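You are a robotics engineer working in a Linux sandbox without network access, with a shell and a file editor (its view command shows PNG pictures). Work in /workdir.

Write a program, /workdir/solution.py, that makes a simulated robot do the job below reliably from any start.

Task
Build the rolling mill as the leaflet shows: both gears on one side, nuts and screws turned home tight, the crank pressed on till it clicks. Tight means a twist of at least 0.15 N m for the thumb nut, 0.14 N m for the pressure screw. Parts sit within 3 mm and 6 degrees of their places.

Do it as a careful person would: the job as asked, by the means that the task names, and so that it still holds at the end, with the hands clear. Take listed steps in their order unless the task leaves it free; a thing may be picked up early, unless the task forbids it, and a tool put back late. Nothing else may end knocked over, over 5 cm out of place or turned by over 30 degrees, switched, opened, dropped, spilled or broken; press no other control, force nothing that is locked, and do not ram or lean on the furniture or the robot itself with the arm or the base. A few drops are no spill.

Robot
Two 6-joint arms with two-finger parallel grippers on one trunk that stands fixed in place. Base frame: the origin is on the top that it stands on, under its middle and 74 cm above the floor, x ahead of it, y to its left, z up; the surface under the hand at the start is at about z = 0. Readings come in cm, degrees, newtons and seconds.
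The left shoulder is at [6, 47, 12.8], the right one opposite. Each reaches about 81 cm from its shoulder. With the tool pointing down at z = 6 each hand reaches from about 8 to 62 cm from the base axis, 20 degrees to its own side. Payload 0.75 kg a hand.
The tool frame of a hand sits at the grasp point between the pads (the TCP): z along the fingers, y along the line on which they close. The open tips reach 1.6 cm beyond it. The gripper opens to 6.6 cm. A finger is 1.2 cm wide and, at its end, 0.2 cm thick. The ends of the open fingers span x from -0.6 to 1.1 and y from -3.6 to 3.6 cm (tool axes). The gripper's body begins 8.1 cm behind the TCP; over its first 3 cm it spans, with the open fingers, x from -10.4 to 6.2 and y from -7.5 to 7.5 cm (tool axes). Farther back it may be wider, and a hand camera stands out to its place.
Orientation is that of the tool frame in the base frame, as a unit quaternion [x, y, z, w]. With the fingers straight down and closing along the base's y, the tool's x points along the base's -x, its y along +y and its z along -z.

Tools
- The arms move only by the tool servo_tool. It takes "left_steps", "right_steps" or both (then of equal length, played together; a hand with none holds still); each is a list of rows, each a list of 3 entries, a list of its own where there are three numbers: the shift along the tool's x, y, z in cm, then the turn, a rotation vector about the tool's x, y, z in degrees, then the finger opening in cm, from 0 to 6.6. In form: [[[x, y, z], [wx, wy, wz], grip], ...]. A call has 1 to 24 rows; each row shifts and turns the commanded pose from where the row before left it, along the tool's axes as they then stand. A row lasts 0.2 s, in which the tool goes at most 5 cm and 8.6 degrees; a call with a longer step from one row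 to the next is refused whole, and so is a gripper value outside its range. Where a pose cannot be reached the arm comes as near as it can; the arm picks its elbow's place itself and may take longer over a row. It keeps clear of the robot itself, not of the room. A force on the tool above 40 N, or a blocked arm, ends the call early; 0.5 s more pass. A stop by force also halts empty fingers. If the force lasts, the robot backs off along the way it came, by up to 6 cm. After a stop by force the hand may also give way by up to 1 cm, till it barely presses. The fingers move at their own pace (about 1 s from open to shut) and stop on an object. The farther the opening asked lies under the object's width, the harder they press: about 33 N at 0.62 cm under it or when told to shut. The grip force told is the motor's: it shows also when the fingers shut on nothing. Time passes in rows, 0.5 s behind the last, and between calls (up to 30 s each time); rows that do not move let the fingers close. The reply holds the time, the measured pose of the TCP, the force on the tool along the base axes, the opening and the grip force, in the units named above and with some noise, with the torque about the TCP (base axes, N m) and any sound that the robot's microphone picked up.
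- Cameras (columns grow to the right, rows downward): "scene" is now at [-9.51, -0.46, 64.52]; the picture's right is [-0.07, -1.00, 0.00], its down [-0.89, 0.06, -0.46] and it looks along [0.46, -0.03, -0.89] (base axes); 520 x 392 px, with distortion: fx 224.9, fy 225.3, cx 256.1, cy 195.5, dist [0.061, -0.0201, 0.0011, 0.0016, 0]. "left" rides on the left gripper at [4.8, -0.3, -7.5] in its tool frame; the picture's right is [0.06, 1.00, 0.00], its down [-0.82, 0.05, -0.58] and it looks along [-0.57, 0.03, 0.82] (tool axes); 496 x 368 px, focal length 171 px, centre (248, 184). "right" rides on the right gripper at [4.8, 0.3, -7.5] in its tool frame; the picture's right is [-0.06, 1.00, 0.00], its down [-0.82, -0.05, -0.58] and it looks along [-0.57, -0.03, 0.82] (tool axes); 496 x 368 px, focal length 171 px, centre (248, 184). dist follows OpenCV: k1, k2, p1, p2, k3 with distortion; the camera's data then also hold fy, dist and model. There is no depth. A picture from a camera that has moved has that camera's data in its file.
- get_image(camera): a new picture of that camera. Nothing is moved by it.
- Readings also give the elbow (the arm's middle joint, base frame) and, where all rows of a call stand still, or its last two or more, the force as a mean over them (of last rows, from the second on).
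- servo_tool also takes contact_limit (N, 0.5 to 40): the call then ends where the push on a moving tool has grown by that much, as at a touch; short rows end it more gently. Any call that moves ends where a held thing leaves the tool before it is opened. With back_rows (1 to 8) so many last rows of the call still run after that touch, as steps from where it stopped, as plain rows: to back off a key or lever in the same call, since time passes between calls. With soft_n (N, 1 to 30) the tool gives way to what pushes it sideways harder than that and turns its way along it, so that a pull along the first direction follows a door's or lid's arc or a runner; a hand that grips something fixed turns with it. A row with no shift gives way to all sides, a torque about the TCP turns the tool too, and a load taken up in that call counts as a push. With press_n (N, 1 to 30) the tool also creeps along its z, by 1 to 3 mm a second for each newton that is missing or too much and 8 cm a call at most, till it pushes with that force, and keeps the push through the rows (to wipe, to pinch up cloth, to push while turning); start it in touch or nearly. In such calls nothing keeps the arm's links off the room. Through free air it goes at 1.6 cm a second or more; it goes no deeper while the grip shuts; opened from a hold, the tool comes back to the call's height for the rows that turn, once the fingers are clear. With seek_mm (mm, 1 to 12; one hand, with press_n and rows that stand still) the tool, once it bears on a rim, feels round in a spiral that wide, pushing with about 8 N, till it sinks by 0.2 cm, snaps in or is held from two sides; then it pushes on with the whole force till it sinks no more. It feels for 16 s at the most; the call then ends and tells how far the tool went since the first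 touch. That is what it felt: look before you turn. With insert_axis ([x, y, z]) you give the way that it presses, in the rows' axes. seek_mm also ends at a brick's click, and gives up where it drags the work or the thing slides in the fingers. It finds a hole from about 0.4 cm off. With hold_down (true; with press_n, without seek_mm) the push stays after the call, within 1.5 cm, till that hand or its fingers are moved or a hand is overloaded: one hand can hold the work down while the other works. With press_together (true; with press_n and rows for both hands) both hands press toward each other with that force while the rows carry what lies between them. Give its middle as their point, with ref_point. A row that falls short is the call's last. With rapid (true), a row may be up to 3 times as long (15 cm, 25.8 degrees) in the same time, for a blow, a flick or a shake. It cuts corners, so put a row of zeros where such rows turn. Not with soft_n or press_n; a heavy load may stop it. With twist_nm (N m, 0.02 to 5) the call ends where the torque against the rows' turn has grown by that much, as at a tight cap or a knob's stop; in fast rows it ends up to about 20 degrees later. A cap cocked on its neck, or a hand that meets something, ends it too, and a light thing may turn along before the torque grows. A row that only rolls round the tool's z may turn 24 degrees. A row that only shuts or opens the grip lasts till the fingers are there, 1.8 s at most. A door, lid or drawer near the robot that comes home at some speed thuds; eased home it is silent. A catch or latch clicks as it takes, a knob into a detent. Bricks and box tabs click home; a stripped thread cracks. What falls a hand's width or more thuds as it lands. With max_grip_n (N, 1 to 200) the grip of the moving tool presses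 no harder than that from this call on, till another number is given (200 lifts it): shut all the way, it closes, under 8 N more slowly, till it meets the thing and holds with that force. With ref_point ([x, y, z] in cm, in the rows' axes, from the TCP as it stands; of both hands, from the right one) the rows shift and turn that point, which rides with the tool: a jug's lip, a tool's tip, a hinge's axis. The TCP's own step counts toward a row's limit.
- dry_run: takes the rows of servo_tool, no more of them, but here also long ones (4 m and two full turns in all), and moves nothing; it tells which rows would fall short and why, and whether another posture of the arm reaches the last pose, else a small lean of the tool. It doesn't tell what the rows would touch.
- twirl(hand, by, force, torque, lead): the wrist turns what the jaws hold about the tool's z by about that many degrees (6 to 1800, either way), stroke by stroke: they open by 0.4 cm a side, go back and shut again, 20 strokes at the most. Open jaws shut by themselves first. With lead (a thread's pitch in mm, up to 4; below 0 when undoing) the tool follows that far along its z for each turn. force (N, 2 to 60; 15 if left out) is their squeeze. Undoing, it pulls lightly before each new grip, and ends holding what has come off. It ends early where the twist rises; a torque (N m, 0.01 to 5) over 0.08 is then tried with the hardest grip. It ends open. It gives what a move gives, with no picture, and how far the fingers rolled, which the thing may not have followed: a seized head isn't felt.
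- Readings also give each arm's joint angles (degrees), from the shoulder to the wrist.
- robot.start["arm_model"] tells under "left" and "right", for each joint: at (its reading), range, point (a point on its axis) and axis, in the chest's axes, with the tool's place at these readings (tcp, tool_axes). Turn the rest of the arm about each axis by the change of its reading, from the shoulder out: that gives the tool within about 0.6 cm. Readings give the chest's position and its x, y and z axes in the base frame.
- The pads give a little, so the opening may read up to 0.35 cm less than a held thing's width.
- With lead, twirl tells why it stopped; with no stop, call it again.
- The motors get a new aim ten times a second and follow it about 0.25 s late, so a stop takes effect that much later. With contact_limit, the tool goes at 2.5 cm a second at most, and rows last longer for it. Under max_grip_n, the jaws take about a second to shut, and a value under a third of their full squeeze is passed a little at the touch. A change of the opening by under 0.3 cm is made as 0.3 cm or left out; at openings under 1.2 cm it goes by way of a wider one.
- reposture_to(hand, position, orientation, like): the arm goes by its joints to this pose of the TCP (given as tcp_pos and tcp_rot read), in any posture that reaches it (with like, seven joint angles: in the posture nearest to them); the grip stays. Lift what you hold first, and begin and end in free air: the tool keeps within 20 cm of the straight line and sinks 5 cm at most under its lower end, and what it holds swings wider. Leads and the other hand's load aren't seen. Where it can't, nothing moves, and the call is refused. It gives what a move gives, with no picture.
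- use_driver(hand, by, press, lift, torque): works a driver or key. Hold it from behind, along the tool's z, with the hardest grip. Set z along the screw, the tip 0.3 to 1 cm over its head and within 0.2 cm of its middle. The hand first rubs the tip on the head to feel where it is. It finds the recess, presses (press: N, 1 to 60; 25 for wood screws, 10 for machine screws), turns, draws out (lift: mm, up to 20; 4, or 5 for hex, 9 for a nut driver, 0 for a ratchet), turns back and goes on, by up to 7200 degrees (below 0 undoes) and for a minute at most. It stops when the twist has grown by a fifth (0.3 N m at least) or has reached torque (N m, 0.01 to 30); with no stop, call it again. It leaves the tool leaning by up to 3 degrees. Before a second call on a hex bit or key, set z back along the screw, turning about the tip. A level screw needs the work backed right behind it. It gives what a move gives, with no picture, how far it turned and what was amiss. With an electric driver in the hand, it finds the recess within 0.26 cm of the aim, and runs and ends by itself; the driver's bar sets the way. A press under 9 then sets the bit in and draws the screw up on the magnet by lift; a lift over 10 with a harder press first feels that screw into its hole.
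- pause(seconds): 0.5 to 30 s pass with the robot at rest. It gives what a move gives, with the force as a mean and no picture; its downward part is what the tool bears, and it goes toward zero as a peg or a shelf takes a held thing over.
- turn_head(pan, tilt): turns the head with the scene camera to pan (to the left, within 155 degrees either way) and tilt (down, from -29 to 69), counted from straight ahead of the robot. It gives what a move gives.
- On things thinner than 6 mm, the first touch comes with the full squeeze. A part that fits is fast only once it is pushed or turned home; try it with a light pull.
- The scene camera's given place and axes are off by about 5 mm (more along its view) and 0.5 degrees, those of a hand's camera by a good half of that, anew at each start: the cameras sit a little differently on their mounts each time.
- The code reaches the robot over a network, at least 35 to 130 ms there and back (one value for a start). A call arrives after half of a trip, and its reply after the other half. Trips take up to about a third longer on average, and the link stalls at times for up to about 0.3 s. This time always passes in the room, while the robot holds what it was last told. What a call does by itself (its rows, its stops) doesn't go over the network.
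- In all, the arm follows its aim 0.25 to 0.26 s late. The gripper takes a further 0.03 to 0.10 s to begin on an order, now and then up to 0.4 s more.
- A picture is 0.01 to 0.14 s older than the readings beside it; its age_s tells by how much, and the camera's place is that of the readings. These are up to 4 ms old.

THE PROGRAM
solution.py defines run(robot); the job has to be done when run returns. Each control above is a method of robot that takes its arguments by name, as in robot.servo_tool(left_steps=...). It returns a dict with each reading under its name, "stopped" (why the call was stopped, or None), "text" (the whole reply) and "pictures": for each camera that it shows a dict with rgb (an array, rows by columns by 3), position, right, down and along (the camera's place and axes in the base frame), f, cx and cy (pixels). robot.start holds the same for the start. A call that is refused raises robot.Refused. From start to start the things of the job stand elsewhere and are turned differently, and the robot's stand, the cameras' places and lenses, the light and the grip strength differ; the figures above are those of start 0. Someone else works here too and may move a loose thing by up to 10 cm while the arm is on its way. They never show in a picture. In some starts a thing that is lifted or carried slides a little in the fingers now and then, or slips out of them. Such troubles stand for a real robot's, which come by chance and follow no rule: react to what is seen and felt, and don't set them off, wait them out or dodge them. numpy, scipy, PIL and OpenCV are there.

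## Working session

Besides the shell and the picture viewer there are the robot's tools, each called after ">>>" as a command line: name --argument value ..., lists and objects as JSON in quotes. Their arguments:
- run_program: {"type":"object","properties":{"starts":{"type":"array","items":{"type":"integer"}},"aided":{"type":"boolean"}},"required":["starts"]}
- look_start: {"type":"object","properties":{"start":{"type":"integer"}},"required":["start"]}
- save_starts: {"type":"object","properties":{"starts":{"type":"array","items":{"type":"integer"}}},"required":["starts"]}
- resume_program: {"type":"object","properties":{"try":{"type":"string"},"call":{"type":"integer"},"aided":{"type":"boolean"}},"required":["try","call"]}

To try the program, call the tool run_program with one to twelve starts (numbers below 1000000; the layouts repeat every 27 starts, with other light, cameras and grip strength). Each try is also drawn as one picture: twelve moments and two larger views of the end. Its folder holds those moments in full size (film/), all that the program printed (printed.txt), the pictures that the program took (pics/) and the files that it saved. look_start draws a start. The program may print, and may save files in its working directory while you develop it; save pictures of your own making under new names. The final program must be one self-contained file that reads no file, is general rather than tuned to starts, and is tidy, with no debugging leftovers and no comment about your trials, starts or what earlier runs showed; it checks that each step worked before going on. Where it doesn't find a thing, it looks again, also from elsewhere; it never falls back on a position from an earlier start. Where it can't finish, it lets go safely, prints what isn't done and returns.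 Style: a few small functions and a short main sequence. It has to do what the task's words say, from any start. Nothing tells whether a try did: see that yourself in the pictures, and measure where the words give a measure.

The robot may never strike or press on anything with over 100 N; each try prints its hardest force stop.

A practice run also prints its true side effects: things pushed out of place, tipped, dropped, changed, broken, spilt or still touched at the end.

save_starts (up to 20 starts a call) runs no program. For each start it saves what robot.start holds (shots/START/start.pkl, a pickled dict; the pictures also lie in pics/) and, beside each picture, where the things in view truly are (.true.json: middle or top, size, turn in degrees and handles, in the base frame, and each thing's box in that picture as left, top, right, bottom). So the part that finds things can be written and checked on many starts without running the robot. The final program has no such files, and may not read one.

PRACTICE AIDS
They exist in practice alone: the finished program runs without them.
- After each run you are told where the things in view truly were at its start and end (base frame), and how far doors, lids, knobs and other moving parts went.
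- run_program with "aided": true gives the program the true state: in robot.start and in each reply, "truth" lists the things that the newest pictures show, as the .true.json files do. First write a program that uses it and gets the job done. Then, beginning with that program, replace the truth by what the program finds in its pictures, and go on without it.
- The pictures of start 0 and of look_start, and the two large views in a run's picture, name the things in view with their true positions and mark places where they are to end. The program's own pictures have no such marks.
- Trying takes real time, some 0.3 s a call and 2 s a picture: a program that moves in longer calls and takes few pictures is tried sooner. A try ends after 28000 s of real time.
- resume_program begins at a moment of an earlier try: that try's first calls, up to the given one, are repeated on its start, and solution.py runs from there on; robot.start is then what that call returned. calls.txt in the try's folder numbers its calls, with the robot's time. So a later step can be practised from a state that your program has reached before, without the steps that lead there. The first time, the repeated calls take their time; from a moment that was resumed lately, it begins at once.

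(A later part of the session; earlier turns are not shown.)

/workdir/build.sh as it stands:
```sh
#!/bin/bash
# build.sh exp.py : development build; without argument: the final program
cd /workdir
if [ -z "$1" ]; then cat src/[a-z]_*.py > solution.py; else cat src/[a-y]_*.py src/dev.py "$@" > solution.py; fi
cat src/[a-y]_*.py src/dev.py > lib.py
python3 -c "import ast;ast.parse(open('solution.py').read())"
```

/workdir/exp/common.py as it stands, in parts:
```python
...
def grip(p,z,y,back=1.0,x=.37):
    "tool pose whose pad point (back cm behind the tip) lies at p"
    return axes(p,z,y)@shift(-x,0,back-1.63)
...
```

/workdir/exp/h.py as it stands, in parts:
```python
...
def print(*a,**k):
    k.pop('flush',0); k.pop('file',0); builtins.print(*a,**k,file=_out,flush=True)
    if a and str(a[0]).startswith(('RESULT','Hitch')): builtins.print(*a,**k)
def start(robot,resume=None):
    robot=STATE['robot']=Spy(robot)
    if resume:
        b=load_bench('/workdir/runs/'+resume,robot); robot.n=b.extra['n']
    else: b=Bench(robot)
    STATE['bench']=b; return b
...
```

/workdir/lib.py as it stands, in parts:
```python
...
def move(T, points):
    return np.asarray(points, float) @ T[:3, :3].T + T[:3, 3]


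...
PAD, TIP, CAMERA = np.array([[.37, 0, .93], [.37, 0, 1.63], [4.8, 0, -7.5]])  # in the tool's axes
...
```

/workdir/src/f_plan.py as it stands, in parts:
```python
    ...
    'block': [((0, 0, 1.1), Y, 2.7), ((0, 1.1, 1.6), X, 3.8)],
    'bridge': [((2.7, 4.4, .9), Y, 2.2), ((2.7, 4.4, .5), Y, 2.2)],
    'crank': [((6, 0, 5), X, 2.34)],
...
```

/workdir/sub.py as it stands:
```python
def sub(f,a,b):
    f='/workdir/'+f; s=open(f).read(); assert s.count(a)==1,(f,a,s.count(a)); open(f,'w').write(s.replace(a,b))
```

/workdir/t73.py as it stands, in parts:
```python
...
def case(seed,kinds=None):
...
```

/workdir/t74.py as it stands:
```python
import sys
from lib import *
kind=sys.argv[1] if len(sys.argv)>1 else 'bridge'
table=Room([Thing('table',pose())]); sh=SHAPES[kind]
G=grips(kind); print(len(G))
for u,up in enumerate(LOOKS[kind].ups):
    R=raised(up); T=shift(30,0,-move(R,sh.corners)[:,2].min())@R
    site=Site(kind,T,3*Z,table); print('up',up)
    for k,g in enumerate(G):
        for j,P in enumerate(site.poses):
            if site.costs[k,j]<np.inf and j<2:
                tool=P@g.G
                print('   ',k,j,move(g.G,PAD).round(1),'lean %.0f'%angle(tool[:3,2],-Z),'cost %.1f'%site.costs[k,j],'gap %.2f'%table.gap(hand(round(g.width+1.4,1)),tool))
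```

```bash
cd /workdir; cat src/c_vision.py src/e_find.py
```

```text
# ---------------------------------------------------------------- pictures

# A small colour model: from a pixel's hue and brightness, against the table's, to the shares of the eight materials.
COLOUR_FEATURES = np.float32([
    [-.66, -1.02, .15, -2.14, -.24, 2.08, -.43, .54, -.76, -1.68],
    [-5.58, .26, -3.41, -2.01, -2.01, -2.85, .44, -3.97, -1.71, 1.7],
    [1.7, 4.19, -3.28, 1.7, 4.33, -2.11, 7.15, -4.34, -8.34, -.98],
    [.3, 2.56, -4, -1.13, -.14, -.8, -2.15, -2.46, -.17, -.78],
    [-.51, .3, -.3, .07, -.3, .31, .08, .46, .3, .28],
    [.12, .42, -.41, .18, .21, .03, -.2, 0, .2, -.36],
])
COLOUR_CLASSES = np.float32([
    [-2.5, 5, 3.4, -.5, -3.5, -1.7, -5.2, 2.1, -6.2, -3.9],
    [0, -2.7, -2.3, -.9, 1.2, 4.6, 2.3, -2.8, 1.6, 1.3],
    [-3.1, -1.7, -4.3, 1.4, .1, 1, -2.3, -3.8, -.1, 3.6],
    [-2.3, -4.9, -1.7, 1.3, -1.5, -2.5, -1.3, 1.9, 2.1, 1.6],
    [2.7, .6, 2.3, 1.7, -.1, 1.6, 4.6, -.2, 1.7, .7],
    [3.2, 1.9, 2.1, -4, 2.3, -.7, .7, .9, -.7, -1],
    [1.5, 1.3, -2.3, -.6, 4.6, -1, .9, -.4, -.8, -.7],
    [.5, .5, 2.9, 1.5, -3.1, -1.4, .3, 2.3, 2.4, -1.6],
])


def colour_shares(image, wood):
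    """One layer for each material: how likely each pixel is to show it."""
    r, g, b = np.float32(np.log(image + 4) - wood).reshape(-1, 3).T
    light = np.float32([1, 3 * (wood[0] - wood[2] - .4), 3 * (wood.mean() - 4.8)]) @ COLOUR_FEATURES[[0, 4, 5]]
    hidden = COLOUR_FEATURES[1:4].T @ [r - b, 2 * r - 3 * g + b, (r + g + b) / 3] + light[:, None]
    odds = np.exp(COLOUR_CLASSES @ np.tanh(hidden))
    return (odds / odds.sum(0)).reshape(8, *image.shape[:2])


def sample(image, uv):
    uv = np.asarray(uv, np.float32)
    values = cv2.remap(image, uv.reshape(len(uv), -1, 2), None, cv2.INTER_LINEAR)
    return values.reshape(uv.shape[:-1] + image.shape[2:])


class Picture:
    """A picture with its camera's pose T; `free` marks the pixels that the hand does not cover."""

    def __init__(self, data):
        R = Rotation.from_matrix(np.c_[data['right'], data['down'], data['along']]).as_matrix()
        self.T, self.rgb = pose(data['position'], R), data['rgb']
        self.f = np.array([data['f'], data.get('fy', data['f'])])
        self.c = np.array([data['cx'], data['cy']]) - .5
        self.dist = np.array(data.get('dist', np.zeros(5)), float)
        self.smooth = cv2.GaussianBlur(self.rgb.astype(np.float32), (0, 0), .6)
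        self.free = np.ones(self.rgb.shape[:2], np.uint8)
        self.shares = None

    def wood_tone(self):
        """The colour of the lit table top in front of the leaflet, against which all other colours are judged."""
        uv = self.project(np.mgrid[0:32:.5, -55:55:.5, :1].reshape(3, -1).T)[:, None]
        tone = np.log(sample(self.smooth, uv)[sample(self.free, uv) > 0] + 4)
        tone = tone[np.abs(tone[:, 0] - tone[:, 2] - .65) < .55]
        return np.median(tone[tone.mean(1) > np.percentile(tone.mean(1), 70)], 0)

    def read_colours(self, wood):
        """Nothing can be told of black parts in front of the black robot."""
        self.shares = colour_shares(self.smooth, wood)
        self.shares[BLACK, self.silhouette(SHAPES['robot'].solids, pose()) > 0] = .5

    def project(self, points):
        p = (points - self.T[:3, 3]) @ self.T[:3, :3]
        xy = p[:, :2] / np.maximum(p[:, 2:], .1)
        if self.dist.any():
            k1, k2, p1, p2, _ = self.dist
            r = np.minimum((xy ** 2).sum(1, keepdims=True), 4)
            xy = xy * (1 + r * (k1 + r * k2) + 2 * xy @ [[p2], [p1]]) + r * [p2, p1]
        return xy * self.f + self.c

    def sees(self, points):
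        return sample(self.free, self.project(points)[:, None])[:, 0] > 0

    def paint(self, shape, T):
        """The shape's colour at each pixel of a window round it (-1 beside it), and the window's corner."""
        points = move(T, shape.corners)
        uv = self.project(points).clip(-400, 900)
        corner, cuts = np.floor(uv.min(0)) - 4, np.cumsum([0] + [len(s) for s in shape.solids])
        window = np.full((np.ceil(uv.max(0)) - corner + 5).astype(int)[::-1], -1, np.int16)
        pixels = np.round((uv - corner) * 8).astype(np.int32)
        for k in np.argsort(-np.add.reduceat(norm(points - self.T[:3, 3]), cuts[:-1]) / np.diff(cuts)):
            cv2.fillConvexPoly(window, cv2.convexHull(pixels[cuts[k]:cuts[k + 1]]), int(shape.colours[k]), shift=3)
        return window, corner

    def silhouette(self, solids, T):
        mask = np.zeros_like(self.free)
        for corners in solids:
            points = move(T, corners)
            if ((points - self.T[:3, 3]) @ self.T[:3, 2]).max() > .3:
                uv = np.round(self.project(points).clip(-3000, 3000) * 8).astype(np.int32)
                cv2.fillConvexPoly(mask, cv2.convexHull(uv), 1, shift=3)
        return mask

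    def crop(self, corner, size, colours):
        """A window of the free pixels and of these colours' shares."""
        return [cv2.warpAffine(layer, np.c_[np.eye(2), -corner], tuple(map(int, size[::-1])), flags=cv2.INTER_NEAREST)
                for layer in [self.free] + [self.shares[colour] for colour in colours]]

    def votes(self, shape, T, offsets):
        """For each offset of the shape: the pixels in it that have its colour, less those that have not."""
        window, corner = self.paint(shape, T)
        centre = move(T, shape.centre)
        shifts = self.project(centre + offsets) - self.project(centre[None])
        r = min(int(np.abs(shifts).max()) + 1, 80)
        free, *shares = self.crop(corner - r, np.add(window.shape, 2 * r), set(shape.colours))
        total = sum(cv2.matchTemplate((2 * share - 1) * free, np.float32(window == colour), cv2.TM_CCORR)
                    for colour, share in zip(set(shape.colours), shares))
        return sample(total, shifts[:, None] + r)[:, 0]

    def outline(self, shape, T, others=()):
        """The shape's visible edge points, their pixels, their outward normals there and which are rims."""
        eye = self.T[:3, 3]
        edges, rim = shape.seen_from(move(inv(T), eye))
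        if not len(edges):
            return np.zeros((0, 3)), np.zeros((0, 2)), np.zeros((0, 2)), rim
        p, t, n1, n2 = edges.transpose(1, 0, 2)
        uv, along, out = (self.project(move(T, p + .05 * d)) for d in (0, t, n1 + n2))
        normals = unit(along - uv) @ [[0, 1], [-1, 0]]
        normals *= np.where((normals * (out - uv)).sum(1) < 0, -1, 1)[:, None]
        depth = (move(T, p) - eye) @ self.T[:3, 2]
        ok = (depth > 1) & (norm(along - uv) * depth > .01 * self.f[0]) & self.sees(move(T, p))
        for other in others:
            ok &= ~other.shape.hides(move(inv(other.T), eye), move(inv(other.T) @ T, p))
        return p[ok], uv[ok], normals[ok], rim[ok]

    def nearest_edges(self, uv, normals, rim, colours, reach):
        """How far along each normal the nearest step in the picture lies, and how clear it is (0 to 1)."""
        r = max(2.5 * reach, 2)
        d = np.arange(-r - 1.5, r + 1.51, .5)
        lines = uv[:, None] + d[:, None] * normals[:, None]
        side = (normals @ [[0, 1], [-1, 0]])[:, None]
        profile = sum(sample(self.smooth, lines + k * side) for k in (-1, 0, 1)) / 3
        g = norm(profile[:, 3:-1] - profile[:, 1:-3]) * (sample(self.free, lines[:, 2:-2]) > 0)
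        before, here, after = g[:, :-2], g[:, 1:-1], g[:, 2:]
        clear = (here >= after) * (here > before) * here ** 2 / (here ** 2 + 25)
        weight = np.exp(-.3 * (d[3:-3] / reach) ** 2)
        if self.shares is not None:
            own = sum(sample(self.shares[colour], lines) for colour in set(colours))
            weight = weight * (1 + 3 * rim[:, None] * (own[:, :-6] - own[:, 6:]).clip(-.2, 1))
        k = np.arange(len(uv)), (clear * weight).argmax(1)
        fine = .25 * (before - after)[k] / np.minimum((before - 2 * here + after)[k], -1e-6)
        return d[3:-3][k[1]] + fine.clip(-.5, .5), clear[k]


Fit = namedtuple('Fit', 'T match evidence')  # match: the share of rims found; evidence: edges found, less those missed


def edge_equations(picture, shape, T, P, reach, others):
    """For each edge point in sight: its move in pixels for a twist about T @ P, its gap, clearness and kind."""
    p, uv, normals, rim = picture.outline(shape, T, others)
    if not len(p):
        return np.zeros((0, 6)), np.zeros(0), np.zeros(0), rim[:0]
    C, p = inv(picture.T) @ T @ P, move(inv(P), p)
    seen = move(C, p)
    a = normals * picture.f / seen[:, 2:]
    G = np.c_[a, -(a * seen[:, :2]).sum(1) / seen[:, 2]] @ C[:3, :3]
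    return np.c_[G, np.cross(p, G)], *picture.nearest_edges(uv, normals, rim, shape.colours, reach), rim


def fit(pictures, shape, T, spread=(2, 2, 2, .15, .15, .15), reaches=(4, 3, 2, 1.5, 1, 1), others=(), pivot=None):
    """Moves the shape from about T onto the pictures' edges. Its shift and turn spread along the pivot's axes."""
    T = twist(untwist(T))  # keeps rounding errors from growing over many fits
    P = inv(T) @ (pose(move(T, shape.centre)) if pivot is None else twist(untwist(pivot)))
    start, prior = T @ P, np.diag(1 / np.square(spread))
    for reach in reaches:
        rows = [edge_equations(picture, shape, T, P, reach, others) for picture in pictures]
        if sum(row[3].sum() for row in rows) < 10:
            return Fit(T, 0, 0)
        J, gap, clear, rim = map(np.concatenate, zip(*rows))
        off, step = untwist(inv(start) @ T @ P), np.zeros(6)
        for _ in range(4):
            weight = clear / (reach ** 2 + ((gap - J @ step) / .4) ** 2)
            step = np.linalg.solve(J.T @ (J * weight[:, None]) + prior, J.T @ (weight * gap) - prior @ off)
        T = T @ P @ twist(step) @ inv(P)
    miss = np.abs(gap - J @ step)
    return Fit(T, np.mean((clear * (miss < .7))[rim]), np.sum(clear * (miss < 1) - .25) / (shape.girth * len(pictures)))


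def contrast(pictures, shape, T):
    """How much more of the shape's colours there is in its outline than round it, up to 1."""
    sums = np.zeros((2, 2))
    for picture in pictures:
        window, corner = picture.paint(shape, T)
        free, *shares = picture.crop(corner, window.shape, set(shape.colours))
        near, far = (cv2.dilate(np.uint8(window >= 0), np.ones((k, k), np.uint8)) for k in (3, 9))
        own = sum(share * (window == colour) for colour, share in zip(set(shape.colours), shares))
        sums += [[(mask * free * values).sum(), (mask * free).sum()]
                 for mask, values in ((window >= 0, own), (far - near, sum(shares)))]
    return np.subtract(*(sums[:, 0] / (sums[:, 1] + 1)))


def score(pictures, shape, found):
    return (found.evidence + contrast(pictures, shape, found.T)) / 2


def best_pose(pictures, shape, guesses, offsets, keep=4, **options):
    """Tries each guess with each offset by its colours and fits the best of them. Gives pose and score."""
    votes = np.array([sum(picture.votes(shape, T, offsets) for picture in pictures) for T in guesses])
    fits = [fit(pictures, shape, pose(offsets[votes[k].argmax()]) @ guesses[k], **options)
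            for k in np.argsort(-votes.max(1))[:keep]]
    return max(((f.T, score(pictures, shape, f)) for f in fits), key=lambda found: found[1])


def colour_spots(pictures, colours, size, grid, known):
    """The places in a grid that most pictures show in these colours, the likeliest first, besides the known solids."""
    points, total, weights = grid.reshape(-1, 3), 0, 0
    for picture in pictures:
        uv = picture.project(points).reshape(len(grid), -1, 2)
        explained = picture.silhouette(known, pose())
        weight = sample(picture.free * (1 - cv2.dilate(explained, np.ones((5, 5), np.uint8))), uv).ravel()
        weight = weight / np.maximum(norm(points - picture.T[:3, 3]), 20) ** 3
        total, weights = total + weight * sample(picture.shares[colours].sum(0), uv).ravel(), weights + weight
    value = (total / (weights + .3 * 20. ** -3)) ** 2
    value = ndimage.gaussian_filter(value.reshape(grid.shape[:3]), size / norm(points[1] - points[0]), mode='constant')
    peaks = np.flatnonzero((value == ndimage.maximum_filter(value, 5)) & (value > .08))
    return points[peaks[np.argsort(-value.ravel()[peaks])]]


# ---------------------------------------------------------------- finding things

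class Thing:
    """A shape at the pose T. The score tells how well the pictures bear that out."""

    def __init__(self, kind, T, score=1, shape=None):
        self.kind, self.shape, self.T, self.score = kind, shape or SHAPES[kind], T, score

    @property
    def centre(self):
        return move(self.T, self.shape.centre)

    def holds(self, points, margin=0):
        return self.shape.depth(move(inv(self.T), points)) > -margin


LEVEL, STILL = (2, 2, 2, 1e-4, 1e-4, .15), (.05, .05, .05, 1e-4, 1e-4, .003)  # spreads for fits
WIDE, NARROW = (6, 4, 3, 2, 1.5, 1), (3, 2, 1.5, 1)  # how far a fit looks for edges in each round, in pixels
Look = namedtuple('Look', 'colours size mark ups alike')
LOOKS = {  # the colours, size and place of a patch that marks a part; what points up at rest; turns that change nothing
    'crank': Look([RED], .9, (6, 0, 4.6), [Y, -Y, unit([-.2, 0, 1])], [pose()]),
    'bridge': Look([TEAL, BRASS], 2, (0, 0, .7), [Z, -Z, X], spins(Z, 180)),
    'drive roller': Look([PALE], 1.2, (0, 0, 0), [Z], spins(Y, 15)),
    'top roller': Look([PALE], 1.2, (0, 0, 0), [Z], spins(Y, 15)),
    'bearing': Look([BRONZE], 1, (0, 0, 1.7), [Z, -Z, X, Y], spins(Z, 180)),
    'nut': Look([BRASS], .6, (0, 0, .8), [Z, -Z, X], spins(Z, 15)),
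    'block': Look([BLACK], .9, (0, 0, 1.4), [Z, -Z, X, Y, unit([.87, 0, 1])], spins(Z, 180)),
    'screw': Look([PALE, RED], .7, (0, 0, 5.3), [Z, -Z, X], spins(Z, 15)),
}


def raised(up):
    """The turn that makes this direction of a shape point up."""
    return inv(axes((0, 0, 0), up, Y if abs(up[1]) < .5 else Z))


def distinct(kind, poses):
    """These poses without those that are turned like an earlier one."""
    alike, kept = np.array(LOOKS[kind].alike)[:, :3, :3], []
    for T in poses:
        if all((T[:3, :3] @ alike * K[:3, :3]).sum((1, 2)).max() < 2.98 for K in kept):
            kept.append(T)
    return kept


def nearest_views(pictures, point, count=5):
    seeing = [p for p in pictures if p.sees(point + box(*[[-1.3, 1.3]] * 3)).all()]
    return sorted(seeing, key=lambda p: norm(p.T[:3, 3] - point))[:count]


def identify(kind, pictures, spot, *hints):
    """The pose that best explains a spot as this kind of part: at rest, or else tilted."""
    look, shape, views = LOOKS[kind], SHAPES[kind], nearest_views(pictures, spot)
    if not views:
        return Thing(kind, pose(spot), 0)
    reach = max(1.25, 1.5 * look.size)
    offsets = lattice((reach, reach, reach), reach / 4.1)
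    mark = pose(look.mark)
    rests = [distinct(kind, [pose(spot) @ S @ raised(up) @ inv(mark) for S in spins(Z, 15)]) for up in look.ups]
    found = [best_pose(views, shape, guesses, offsets, spread=LEVEL) for guesses in rests]
    T, plain = max(found, key=lambda f: f[1])
    tilts = [F @ mark @ turn(*RNG.normal(0, 20, 3)) @ inv(mark) for F, _ in found + [(T, 0)] * 3 for _ in range(20)]
    tilted, better = max(best_pose(views, shape, tilts, offsets / 2, 6),
                         best_pose(views, shape, [T, *hints], offsets / 4), key=lambda f: f[1])
    return Thing(kind, tilted, better) if better > plain + .05 else Thing(kind, T, plain)


def choose(kind, count, pictures, spots, known, least):
    """Up to so many parts of a kind at these spots, apart from each other and from known things."""
    found, best = [], []
    for spot in spots[:count + 5]:
        if not any(thing.holds([spot], .3)[0] and thing.score > .45 for thing in found):
            found.append(identify(kind, pictures, spot))
    for thing in sorted(found, key=lambda t: -t.score):
        taken = any(other.holds([thing.centre, move(thing.T, LOOKS[kind].mark)]).any() for other in known + best)
        if thing.score > least and not taken and move(thing.T, thing.shape.corners)[:, 2].min() > -.5:
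            best.append(thing)
    return best


def find(kind, count, pictures, known):
    """Up to so many parts of a kind on the table."""
    look, known = LOOKS[kind], [thing for thing in known if thing.shape.colours[0] not in (TABLE, WOOD)]
    grid = np.mgrid[-6:52:.5, -42:42:.5, .5:7.1:.5].transpose(1, 2, 3, 0)
    spots = colour_spots(pictures, look.colours, look.size, grid, [move(t.T, s) for t in known for s in t.shape.solids])
    parts = choose(kind, count, pictures, spots, known, .25)
    return [part for part in parts if move(part.T, part.shape.corners)[:, 2].min() < 1.6][:count]


def find_astray(kind, place, pictures, known):
    """A part that lies on the frame, out of its place."""
    look, grid = LOOKS[kind], np.mgrid[-11:11:.5, -12:12:.5, 2:21:.5].transpose(1, 2, 3, 0) + place[:3, 3] * (1 - Z)
    confusing = look.colours + [BRASS, BRONZE] * (BRASS in look.colours or BRONZE in look.colours)
    solids = [move(t.T, s) for t in known for s, colour in zip(t.shape.solids, t.shape.colours) if colour in confusing]
    spots = [move(place, look.mark) + Z, *colour_spots(pictures, look.colours, look.size, grid, solids)]
    return choose(kind, 1, pictures, spots, known, .4)[:1]


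def name_rollers(rollers, pictures):
    """The drive roller is the one with a splined end."""
    if len(rollers) < 2:
        return []
    spline = Shape(SHAPES['drive roller'].solids[-1:], PALE)
    top, drive = sorted(rollers, key=lambda r: contrast(nearest_views(pictures, move(r.T, spline.centre)), spline, r.T))
    return [top, Thing('drive roller', drive.T, drive.score)]


def is_gone(thing, pictures):
    views = nearest_views(pictures, thing.centre)
    return len(views) > 1 and best_pose(views, thing.shape, [thing.T], lattice((.3, .3, 0), .1))[1] < .25


def refind(thing, pictures, doubt, **options):
    """Fits a thing that is within about so many centimetres along each axis of where it is believed to be."""
    middle = pose(thing.centre)
    turns = RNG.normal(0, [doubt[2], doubt[2], 3 * doubt[0] - 2 * doubt[2]], (8, 3))
    guesses = [middle @ turn(*degrees) @ inv(middle) @ thing.T for degrees in turns]
    T, _ = best_pose(pictures, thing.shape, guesses, lattice(doubt, doubt[0] / 6), reaches=WIDE, **options)
    fits = [fit(pictures, thing.shape, start, **options) for start in (T, thing.T)]
    return max(fits, key=lambda f: f.match + f.evidence)


FIXTURES = {  # where to search for the big things: middle and reach of the search, and turns
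    'frame': ((18, 0), (12, 12), range(-90, 90, 10)),
    'fittings board': ((14, -23), (8, 8), range(-180, 180, 10)),
    'roller board': ((14, 23), (8, 8), range(-180, 180, 10)),
    'leaflet': ((46, 0), (8, 24), range(-36, 37, 12)),
}


def find_fixture(kind, picture):
    middle, reach, yaws = FIXTURES[kind]
    guesses = [pose(p + [*middle, 0]) @ turn(z=yaw) for p in lattice((*reach, 0), 4) for yaw in yaws]
    keep = len(guesses) if kind == 'leaflet' else 8  # its colour alone does not tell paper from a wall
    return Thing(kind, *best_pose([picture], SHAPES[kind], guesses, lattice((2, 2, 0), .4), keep,
                                  spread=(5, 5, 1e-3, 1e-4, 1e-4, .2), reaches=(8, 6, 4, 3, 2, 1, 1)))
```

```bash
cd /workdir; cat > ed.py <<'E'
from sub import sub
sub('src/f_plan.py',"[((2.7, 4.4, .9), Y, 2.2), ((2.7, 4.4, .5), Y, 2.2)]","[((2.7, 4.4, 1.1), Y, 2.2), ((2.7, 4.4, .5), Y, 2.2)]")
E
python3 ed.py; ./build.sh; python3 t74.py bridge | head -90; (timeout 500 python3 t73.py "[7,45,62]" & timeout 500 python3 t73.py "[92,138]"; wait)
```

```text
132
up [0. 0. 1.]
    20 0 [0.  0.  1.1] lean 60 cost 3.0 gap 0.08
    20 1 [0.  0.  1.1] lean 60 cost 3.0 gap 0.08
    21 0 [0.  0.  1.1] lean 50 cost 2.1 gap 0.23
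    21 1 [0.  0.  1.1] lean 50 cost 2.1 gap 0.23
    22 0 [0.  0.  1.1] lean 50 cost 2.2 gap -1.43
    22 1 [0.  0.  1.1] lean 50 cost 2.2 gap -1.43
    23 0 [0.  0.  1.1] lean 40 cost 1.4 gap 0.21
    23 1 [0.  0.  1.1] lean 40 cost 1.4 gap 0.21
    24 0 [0.  0.  1.1] lean 40 cost 1.5 gap 0.19
    24 1 [0.  0.  1.1] lean 40 cost 1.5 gap 0.19
    25 0 [0.  0.  1.1] lean 30 cost 0.8 gap 0.23
    25 1 [0.  0.  1.1] lean 30 cost 0.8 gap 0.23
    26 0 [0.  0.  1.1] lean 30 cost 0.9 gap 0.21
    26 1 [0.  0.  1.1] lean 30 cost 0.9 gap 0.21
    27 0 [0.  0.  1.1] lean 20 cost 0.4 gap 0.27
    27 1 [0.  0.  1.1] lean 20 cost 0.4 gap 0.27
    28 0 [0.  0.  1.1] lean 20 cost 0.5 gap 0.26
    28 1 [0.  0.  1.1] lean 20 cost 0.5 gap 0.26
    29 0 [0.  0.  1.1] lean 10 cost 0.2 gap 0.32
    29 1 [0.  0.  1.1] lean 10 cost 0.2 gap 0.32
    30 0 [0.  0.  1.1] lean 10 cost 0.2 gap 0.32
    30 1 [0.  0.  1.1] lean 10 cost 0.2 gap 0.32
    31 0 [0.  0.  1.1] lean 0 cost 0.1 gap 0.40
    31 1 [0.  0.  1.1] lean 0 cost 0.1 gap 0.40
    32 0 [0.  0.  1.1] lean 0 cost 0.1 gap 0.40
    32 1 [0.  0.  1.1] lean 0 cost 0.1 gap 0.40
    33 0 [0.  0.  1.1] lean 10 cost 0.2 gap 0.32
    33 1 [0.  0.  1.1] lean 10 cost 0.2 gap 0.32
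    34 0 [0.  0.  1.1] lean 10 cost 0.2 gap 0.32
    34 1 [0.  0.  1.1] lean 10 cost 0.2 gap 0.32
    35 0 [0.  0.  1.1] lean 20 cost 0.5 gap 0.26
    35 1 [0.  0.  1.1] lean 20 cost 0.5 gap 0.26
    36 0 [0.  0.  1.1] lean 20 cost 0.4 gap 0.27
    36 1 [0.  0.  1.1] lean 20 cost 0.4 gap 0.27
    37 0 [0.  0.  1.1] lean 30 cost 0.9 gap 0.21
    37 1 [0.  0.  1.1] lean 30 cost 0.9 gap 0.21
    38 0 [0.  0.  1.1] lean 30 cost 0.8 gap 0.23
    38 1 [0.  0.  1.1] lean 30 cost 0.8 gap 0.23
    39 0 [0.  0.  1.1] lean 40 cost 1.5 gap 0.19
    39 1 [0.  0.  1.1] lean 40 cost 1.5 gap 0.19
    40 0 [0.  0.  1.1] lean 40 cost 1.4 gap 0.21
    40 1 [0.  0.  1.1] lean 40 cost 1.4 gap 0.21
    41 0 [0.  0.  1.1] lean 50 cost 2.2 gap -1.43
    41 1 [0.  0.  1.1] lean 50 cost 2.2 gap -1.43
    42 0 [0.  0.  1.1] lean 50 cost 2.1 gap 0.23
    42 1 [0.  0.  1.1] lean 50 cost 2.1 gap 0.23
    43 0 [0.  0.  1.1] lean 60 cost 3.0 gap 0.08
    43 1 [0.  0.  1.1] lean 60 cost 3.0 gap 0.08
    47 0 [2.7 4.4 1.1] lean 30 cost 1.4 gap 0.23
    47 1 [2.7 4.4 1.1] lean 30 cost 1.4 gap 0.23
    48 0 [2.7 4.4 1.1] lean 20 cost 1.0 gap 0.27
    48 1 [2.7 4.4 1.1] lean 20 cost 1.0 gap 0.27
    49 0 [2.7 4.4 1.1] lean 20 cost 1.4 gap 0.26
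    49 1 [2.7 4.4 1.1] lean 20 cost 1.4 gap 0.26
    50 0 [2.7 4.4 1.1] lean 10 cost 0.8 gap 0.32
    50 1 [2.7 4.4 1.1] lean 10 cost 0.8 gap 0.32
    51 0 [2.7 4.4 1.1] lean 10 cost 1.2 gap 0.32
    51 1 [2.7 4.4 1.1] lean 10 cost 1.2 gap 0.32
    52 0 [2.7 4.4 1.1] lean 0 cost 0.7 gap 0.40
    52 1 [2.7 4.4 1.1] lean 0 cost 0.7 gap 0.40
    53 0 [2.7 4.4 1.1] lean 0 cost 1.1 gap 0.40
    53 1 [2.7 4.4 1.1] lean 0 cost 1.1 gap 0.40
    54 0 [2.7 4.4 1.1] lean 10 cost 0.8 gap 0.32
    54 1 [2.7 4.4 1.1] lean 10 cost 0.8 gap 0.32
    55 0 [2.7 4.4 1.1] lean 10 cost 1.2 gap 0.32
    55 1 [2.7 4.4 1.1] lean 10 cost 1.2 gap 0.32
    56 0 [2.7 4.4 1.1] lean 20 cost 1.0 gap 0.26
    56 1 [2.7 4.4 1.1] lean 20 cost 1.0 gap 0.26
    57 0 [2.7 4.4 1.1] lean 20 cost 1.4 gap 0.27
    57 1 [2.7 4.4 1.1] lean 20 cost 1.4 gap 0.27
    58 0 [2.7 4.4 1.1] lean 30 cost 1.4 gap 0.21
    58 1 [2.7 4.4 1.1] lean 30 cost 1.4 gap 0.21
    59 0 [2.7 4.4 1.1] lean 30 cost 1.8 gap 0.23
    59 1 [2.7 4.4 1.1] lean 30 cost 1.8 gap 0.23
    60 0 [2.7 4.4 1.1] lean 40 cost 2.0 gap 0.19
    60 1 [2.7 4.4 1.1] lean 40 cost 2.0 gap 0.19
    61 0 [2.7 4.4 1.1] lean 40 cost 2.4 gap 0.21
    61 1 [2.7 4.4 1.1] lean 40 cost 2.4 gap 0.21
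    62 0 [2.7 4.4 1.1] lean 50 cost 2.7 gap -1.43
    62 1 [2.7 4.4 1.1] lean 50 cost 2.7 gap -1.43
    63 0 [2.7 4.4 1.1] lean 50 cost 3.1 gap 0.23
    63 1 [2.7 4.4 1.1] lean 50 cost 3.1 gap 0.23
    64 0 [2.7 4.4 1.1] lean 60 cost 3.6 gap -1.39
    64 1 [2.7 4.4 1.1] lean 60 cost 3.6 gap -1.39
    65 0 [2.7 4.4 1.1] lean 60 cost 4.0 gap 0.08
    65 1 [2.7 4.4 1.1] lean 60 cost 4.0 gap 0.08
    94 0 [2.7 4.4 0.5] lean 20 cost 1.7 gap -0.33
    94 1 [2.7 4.4 0.5] lean 20 cost 1.7 gap -0.33
92 051_start56 8 bridge up 2 [  3. -34.] ok 0.6 S 6s
7 054_start120 8 bridge up 2 [ 10. -15.] ok 0.7 SS 25s
138 051_start71 8 bridge up 2 [34. 21.] ok 1.0 SS 24s
45 054_start120 8 bridge up 2 [18. 18.] ok 0.7 S 7s
62 051_start56 8 bridge up 1 [19. 22.] ok 0.6 SSS 39s
```

```bash
cd /workdir; (timeout 560 python3 t73.py "range(200,215)" bridge > v/mc_a.txt & timeout 560 python3 t73.py "range(215,230)" bridge > v/mc_b.txt; wait); cat v/mc_a.txt v/mc_b.txt; awk 'length>120' solution.py | wc -l; md5sum solution.py; wc -l solution.py
```

```text
200 048_start10 8 bridge up 1 [  3. -23.] ok 1.0 SS 17s
201 048_start34 8 bridge up 2 [32. 27.] ok 0.7 SS 18s
202 048_start25 8 bridge up 1 [ 9. 25.] ok 0.7 SS 13s
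203 048_start34 8 bridge up 2 [  5. -19.] ok 0.9 S 6s
204 054_start115 8 bridge up 1 [  9. -30.] ok 0.9 SS 17s
205 051_start65 8 bridge up 2 [ 30. -22.] ok 0.9 S 6s
206 051_start65 8 bridge up 2 [23. 22.] ok 0.9 SS 22s
207 048_start18 8 bridge up 0 [25. 30.] ok 0.8  1s
208 054_start119 8 bridge up 2 [29. 20.] ok 0.8 S 5s
210 048_start30 8 bridge up 2 [30.  6.] ok 0.7 SS 28s
211 048_start22 8 bridge up 1 [35. 30.] ok 0.7 SS 17s
212 048_start10 8 bridge up 1 [18. 16.] ok 1.0 SS 10s
213 048_start25 8 bridge up 1 [30. 20.] ok 0.7 CaCaSS 37s
214 048_start10 8 bridge up 0 [21. 20.] ok 0.7  1s
216 054_start121 8 bridge up 2 [  3. -27.] ok 0.9 S 6s
217 054_start115 8 bridge up 2 [ 33. -34.] ok 0.9 S 5s
218 051_start69 8 bridge up 2 [29.  7.] SLOW SSSSSS(no hand can bring the brid)SSSSSS(no hand can bring the brid) 237s
219 048_start22 8 bridge up 2 [30. 29.] ok 0.7 S 5s
220 054_start116 8 bridge up 2 [ 31. -24.] ok 0.9 S 5s
221 051_start54 8 bridge up 1 [ 33. -16.] ok 1.0 SS 17s
222 051_start55 8 bridge up 1 [27. 21.] ok 1.0 SS 12s
223 051_start54 8 bridge up 2 [ 9. -9.] ok 1.0 SS 17s
224 054_start117 8 bridge up 1 [ 14. -22.] ok 0.8 SS 14s
226 054_start119 8 bridge up 2 [29.  8.] ok 0.9 SS 22s
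227 051_start55 8 bridge up 1 [  8. -10.] ok 1.0 SS 13s
228 051_start71 8 bridge up 1 [13. -8.] ok 0.7 CaSS 27s
229 051_start65 8 bridge up 2 [  2. -15.] ok 0.9 S 6s
0
83663b528400423996e6de5b342c0dc0  solution.py
1661 solution.py
```

```bash
cd /workdir; cat > t75.py <<'E'
import t73, lib, sys
from lib import *
from t73 import *
ps=lib.plan_stopover
def dbg(arms,source,goal,limit):
    r=ps(arms,source,goal,limit)
    print('src',source.T[:3,3].round(1),'up',source.T[2,:3].round(1),'limit %.1f'%limit,'->',r.cost and round(r.cost,1), r.arm and (r.arm.side,move(r.grip.G,PAD).round(1),r.end.T[:3,3].round(1),r.end.T[2,:3].round(1),round(r.start.cost,1),round(r.end.cost,1)),flush=True)
    return r
lib.plan_stopover=dbg
case(int(sys.argv[1]),sys.argv[2].split(','))
E
timeout 150 python3 t75.py 218 bridge
```

```text
src [28.4  6.3  3.6] up [1. 0. 0.] limit 58.5 -> 36.6 ('left', array([2.7, 4.4, 1.1]), array([31.3,  6.6,  3.6]), array([1., 0., 0.]), np.float64(0.9), np.float64(0.8))
src [31.3  6.6  3.6] up [1. 0. 0.] limit 58.5 -> 36.5 ('left', array([2.7, 4.4, 1.1]), array([31.3,  6.6,  3.6]), array([1., 0., 0.]), np.float64(0.8), np.float64(0.8))
src [31.3  6.6  3.6] up [1. 0. 0.] limit 58.5 -> 36.5 ('left', array([2.7, 4.4, 1.1]), array([31.3,  6.6,  3.6]), array([1., 0., 0.]), np.float64(0.8), np.float64(0.8))
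src [31.3  6.6  3.6] up [1. 0. 0.] limit 58.5 -> 36.5 ('left', array([2.7, 4.4, 1.1]), array([31.3,  6.6,  3.6]), array([1., 0., 0.]), np.float64(0.8), np.float64(0.8))
src [31.3  6.6  3.6] up [1. 0. 0.] limit 58.5 -> 36.5 ('left', array([2.7, 4.4, 1.1]), array([31.3,  6.6,  3.6]), array([1., 0., 0.]), np.float64(0.8), np.float64(0.8))
src [31.3  6.6  3.6] up [1. 0. 0.] limit 58.5 -> 36.5 ('left', array([2.7, 4.4, 1.1]), array([31.3,  6.6,  3.6]), array([1., 0., 0.]), np.float64(0.8), np.float64(0.8))
src [31.3  6.6  3.6] up [1. 0. 0.] limit 58.5 -> 36.5 ('left', array([2.7, 4.4, 1.1]), array([31.3,  6.6,  3.6]), array([1., 0., 0.]), np.float64(0.8), np.float64(0.8))
```

```bash
cd /workdir; ./build.sh; mkdir -p old/src_055; cp src/* old/src_055/ 2>/dev/null; md5sum solution.py
```

```text
83663b528400423996e6de5b342c0dc0  solution.py
```

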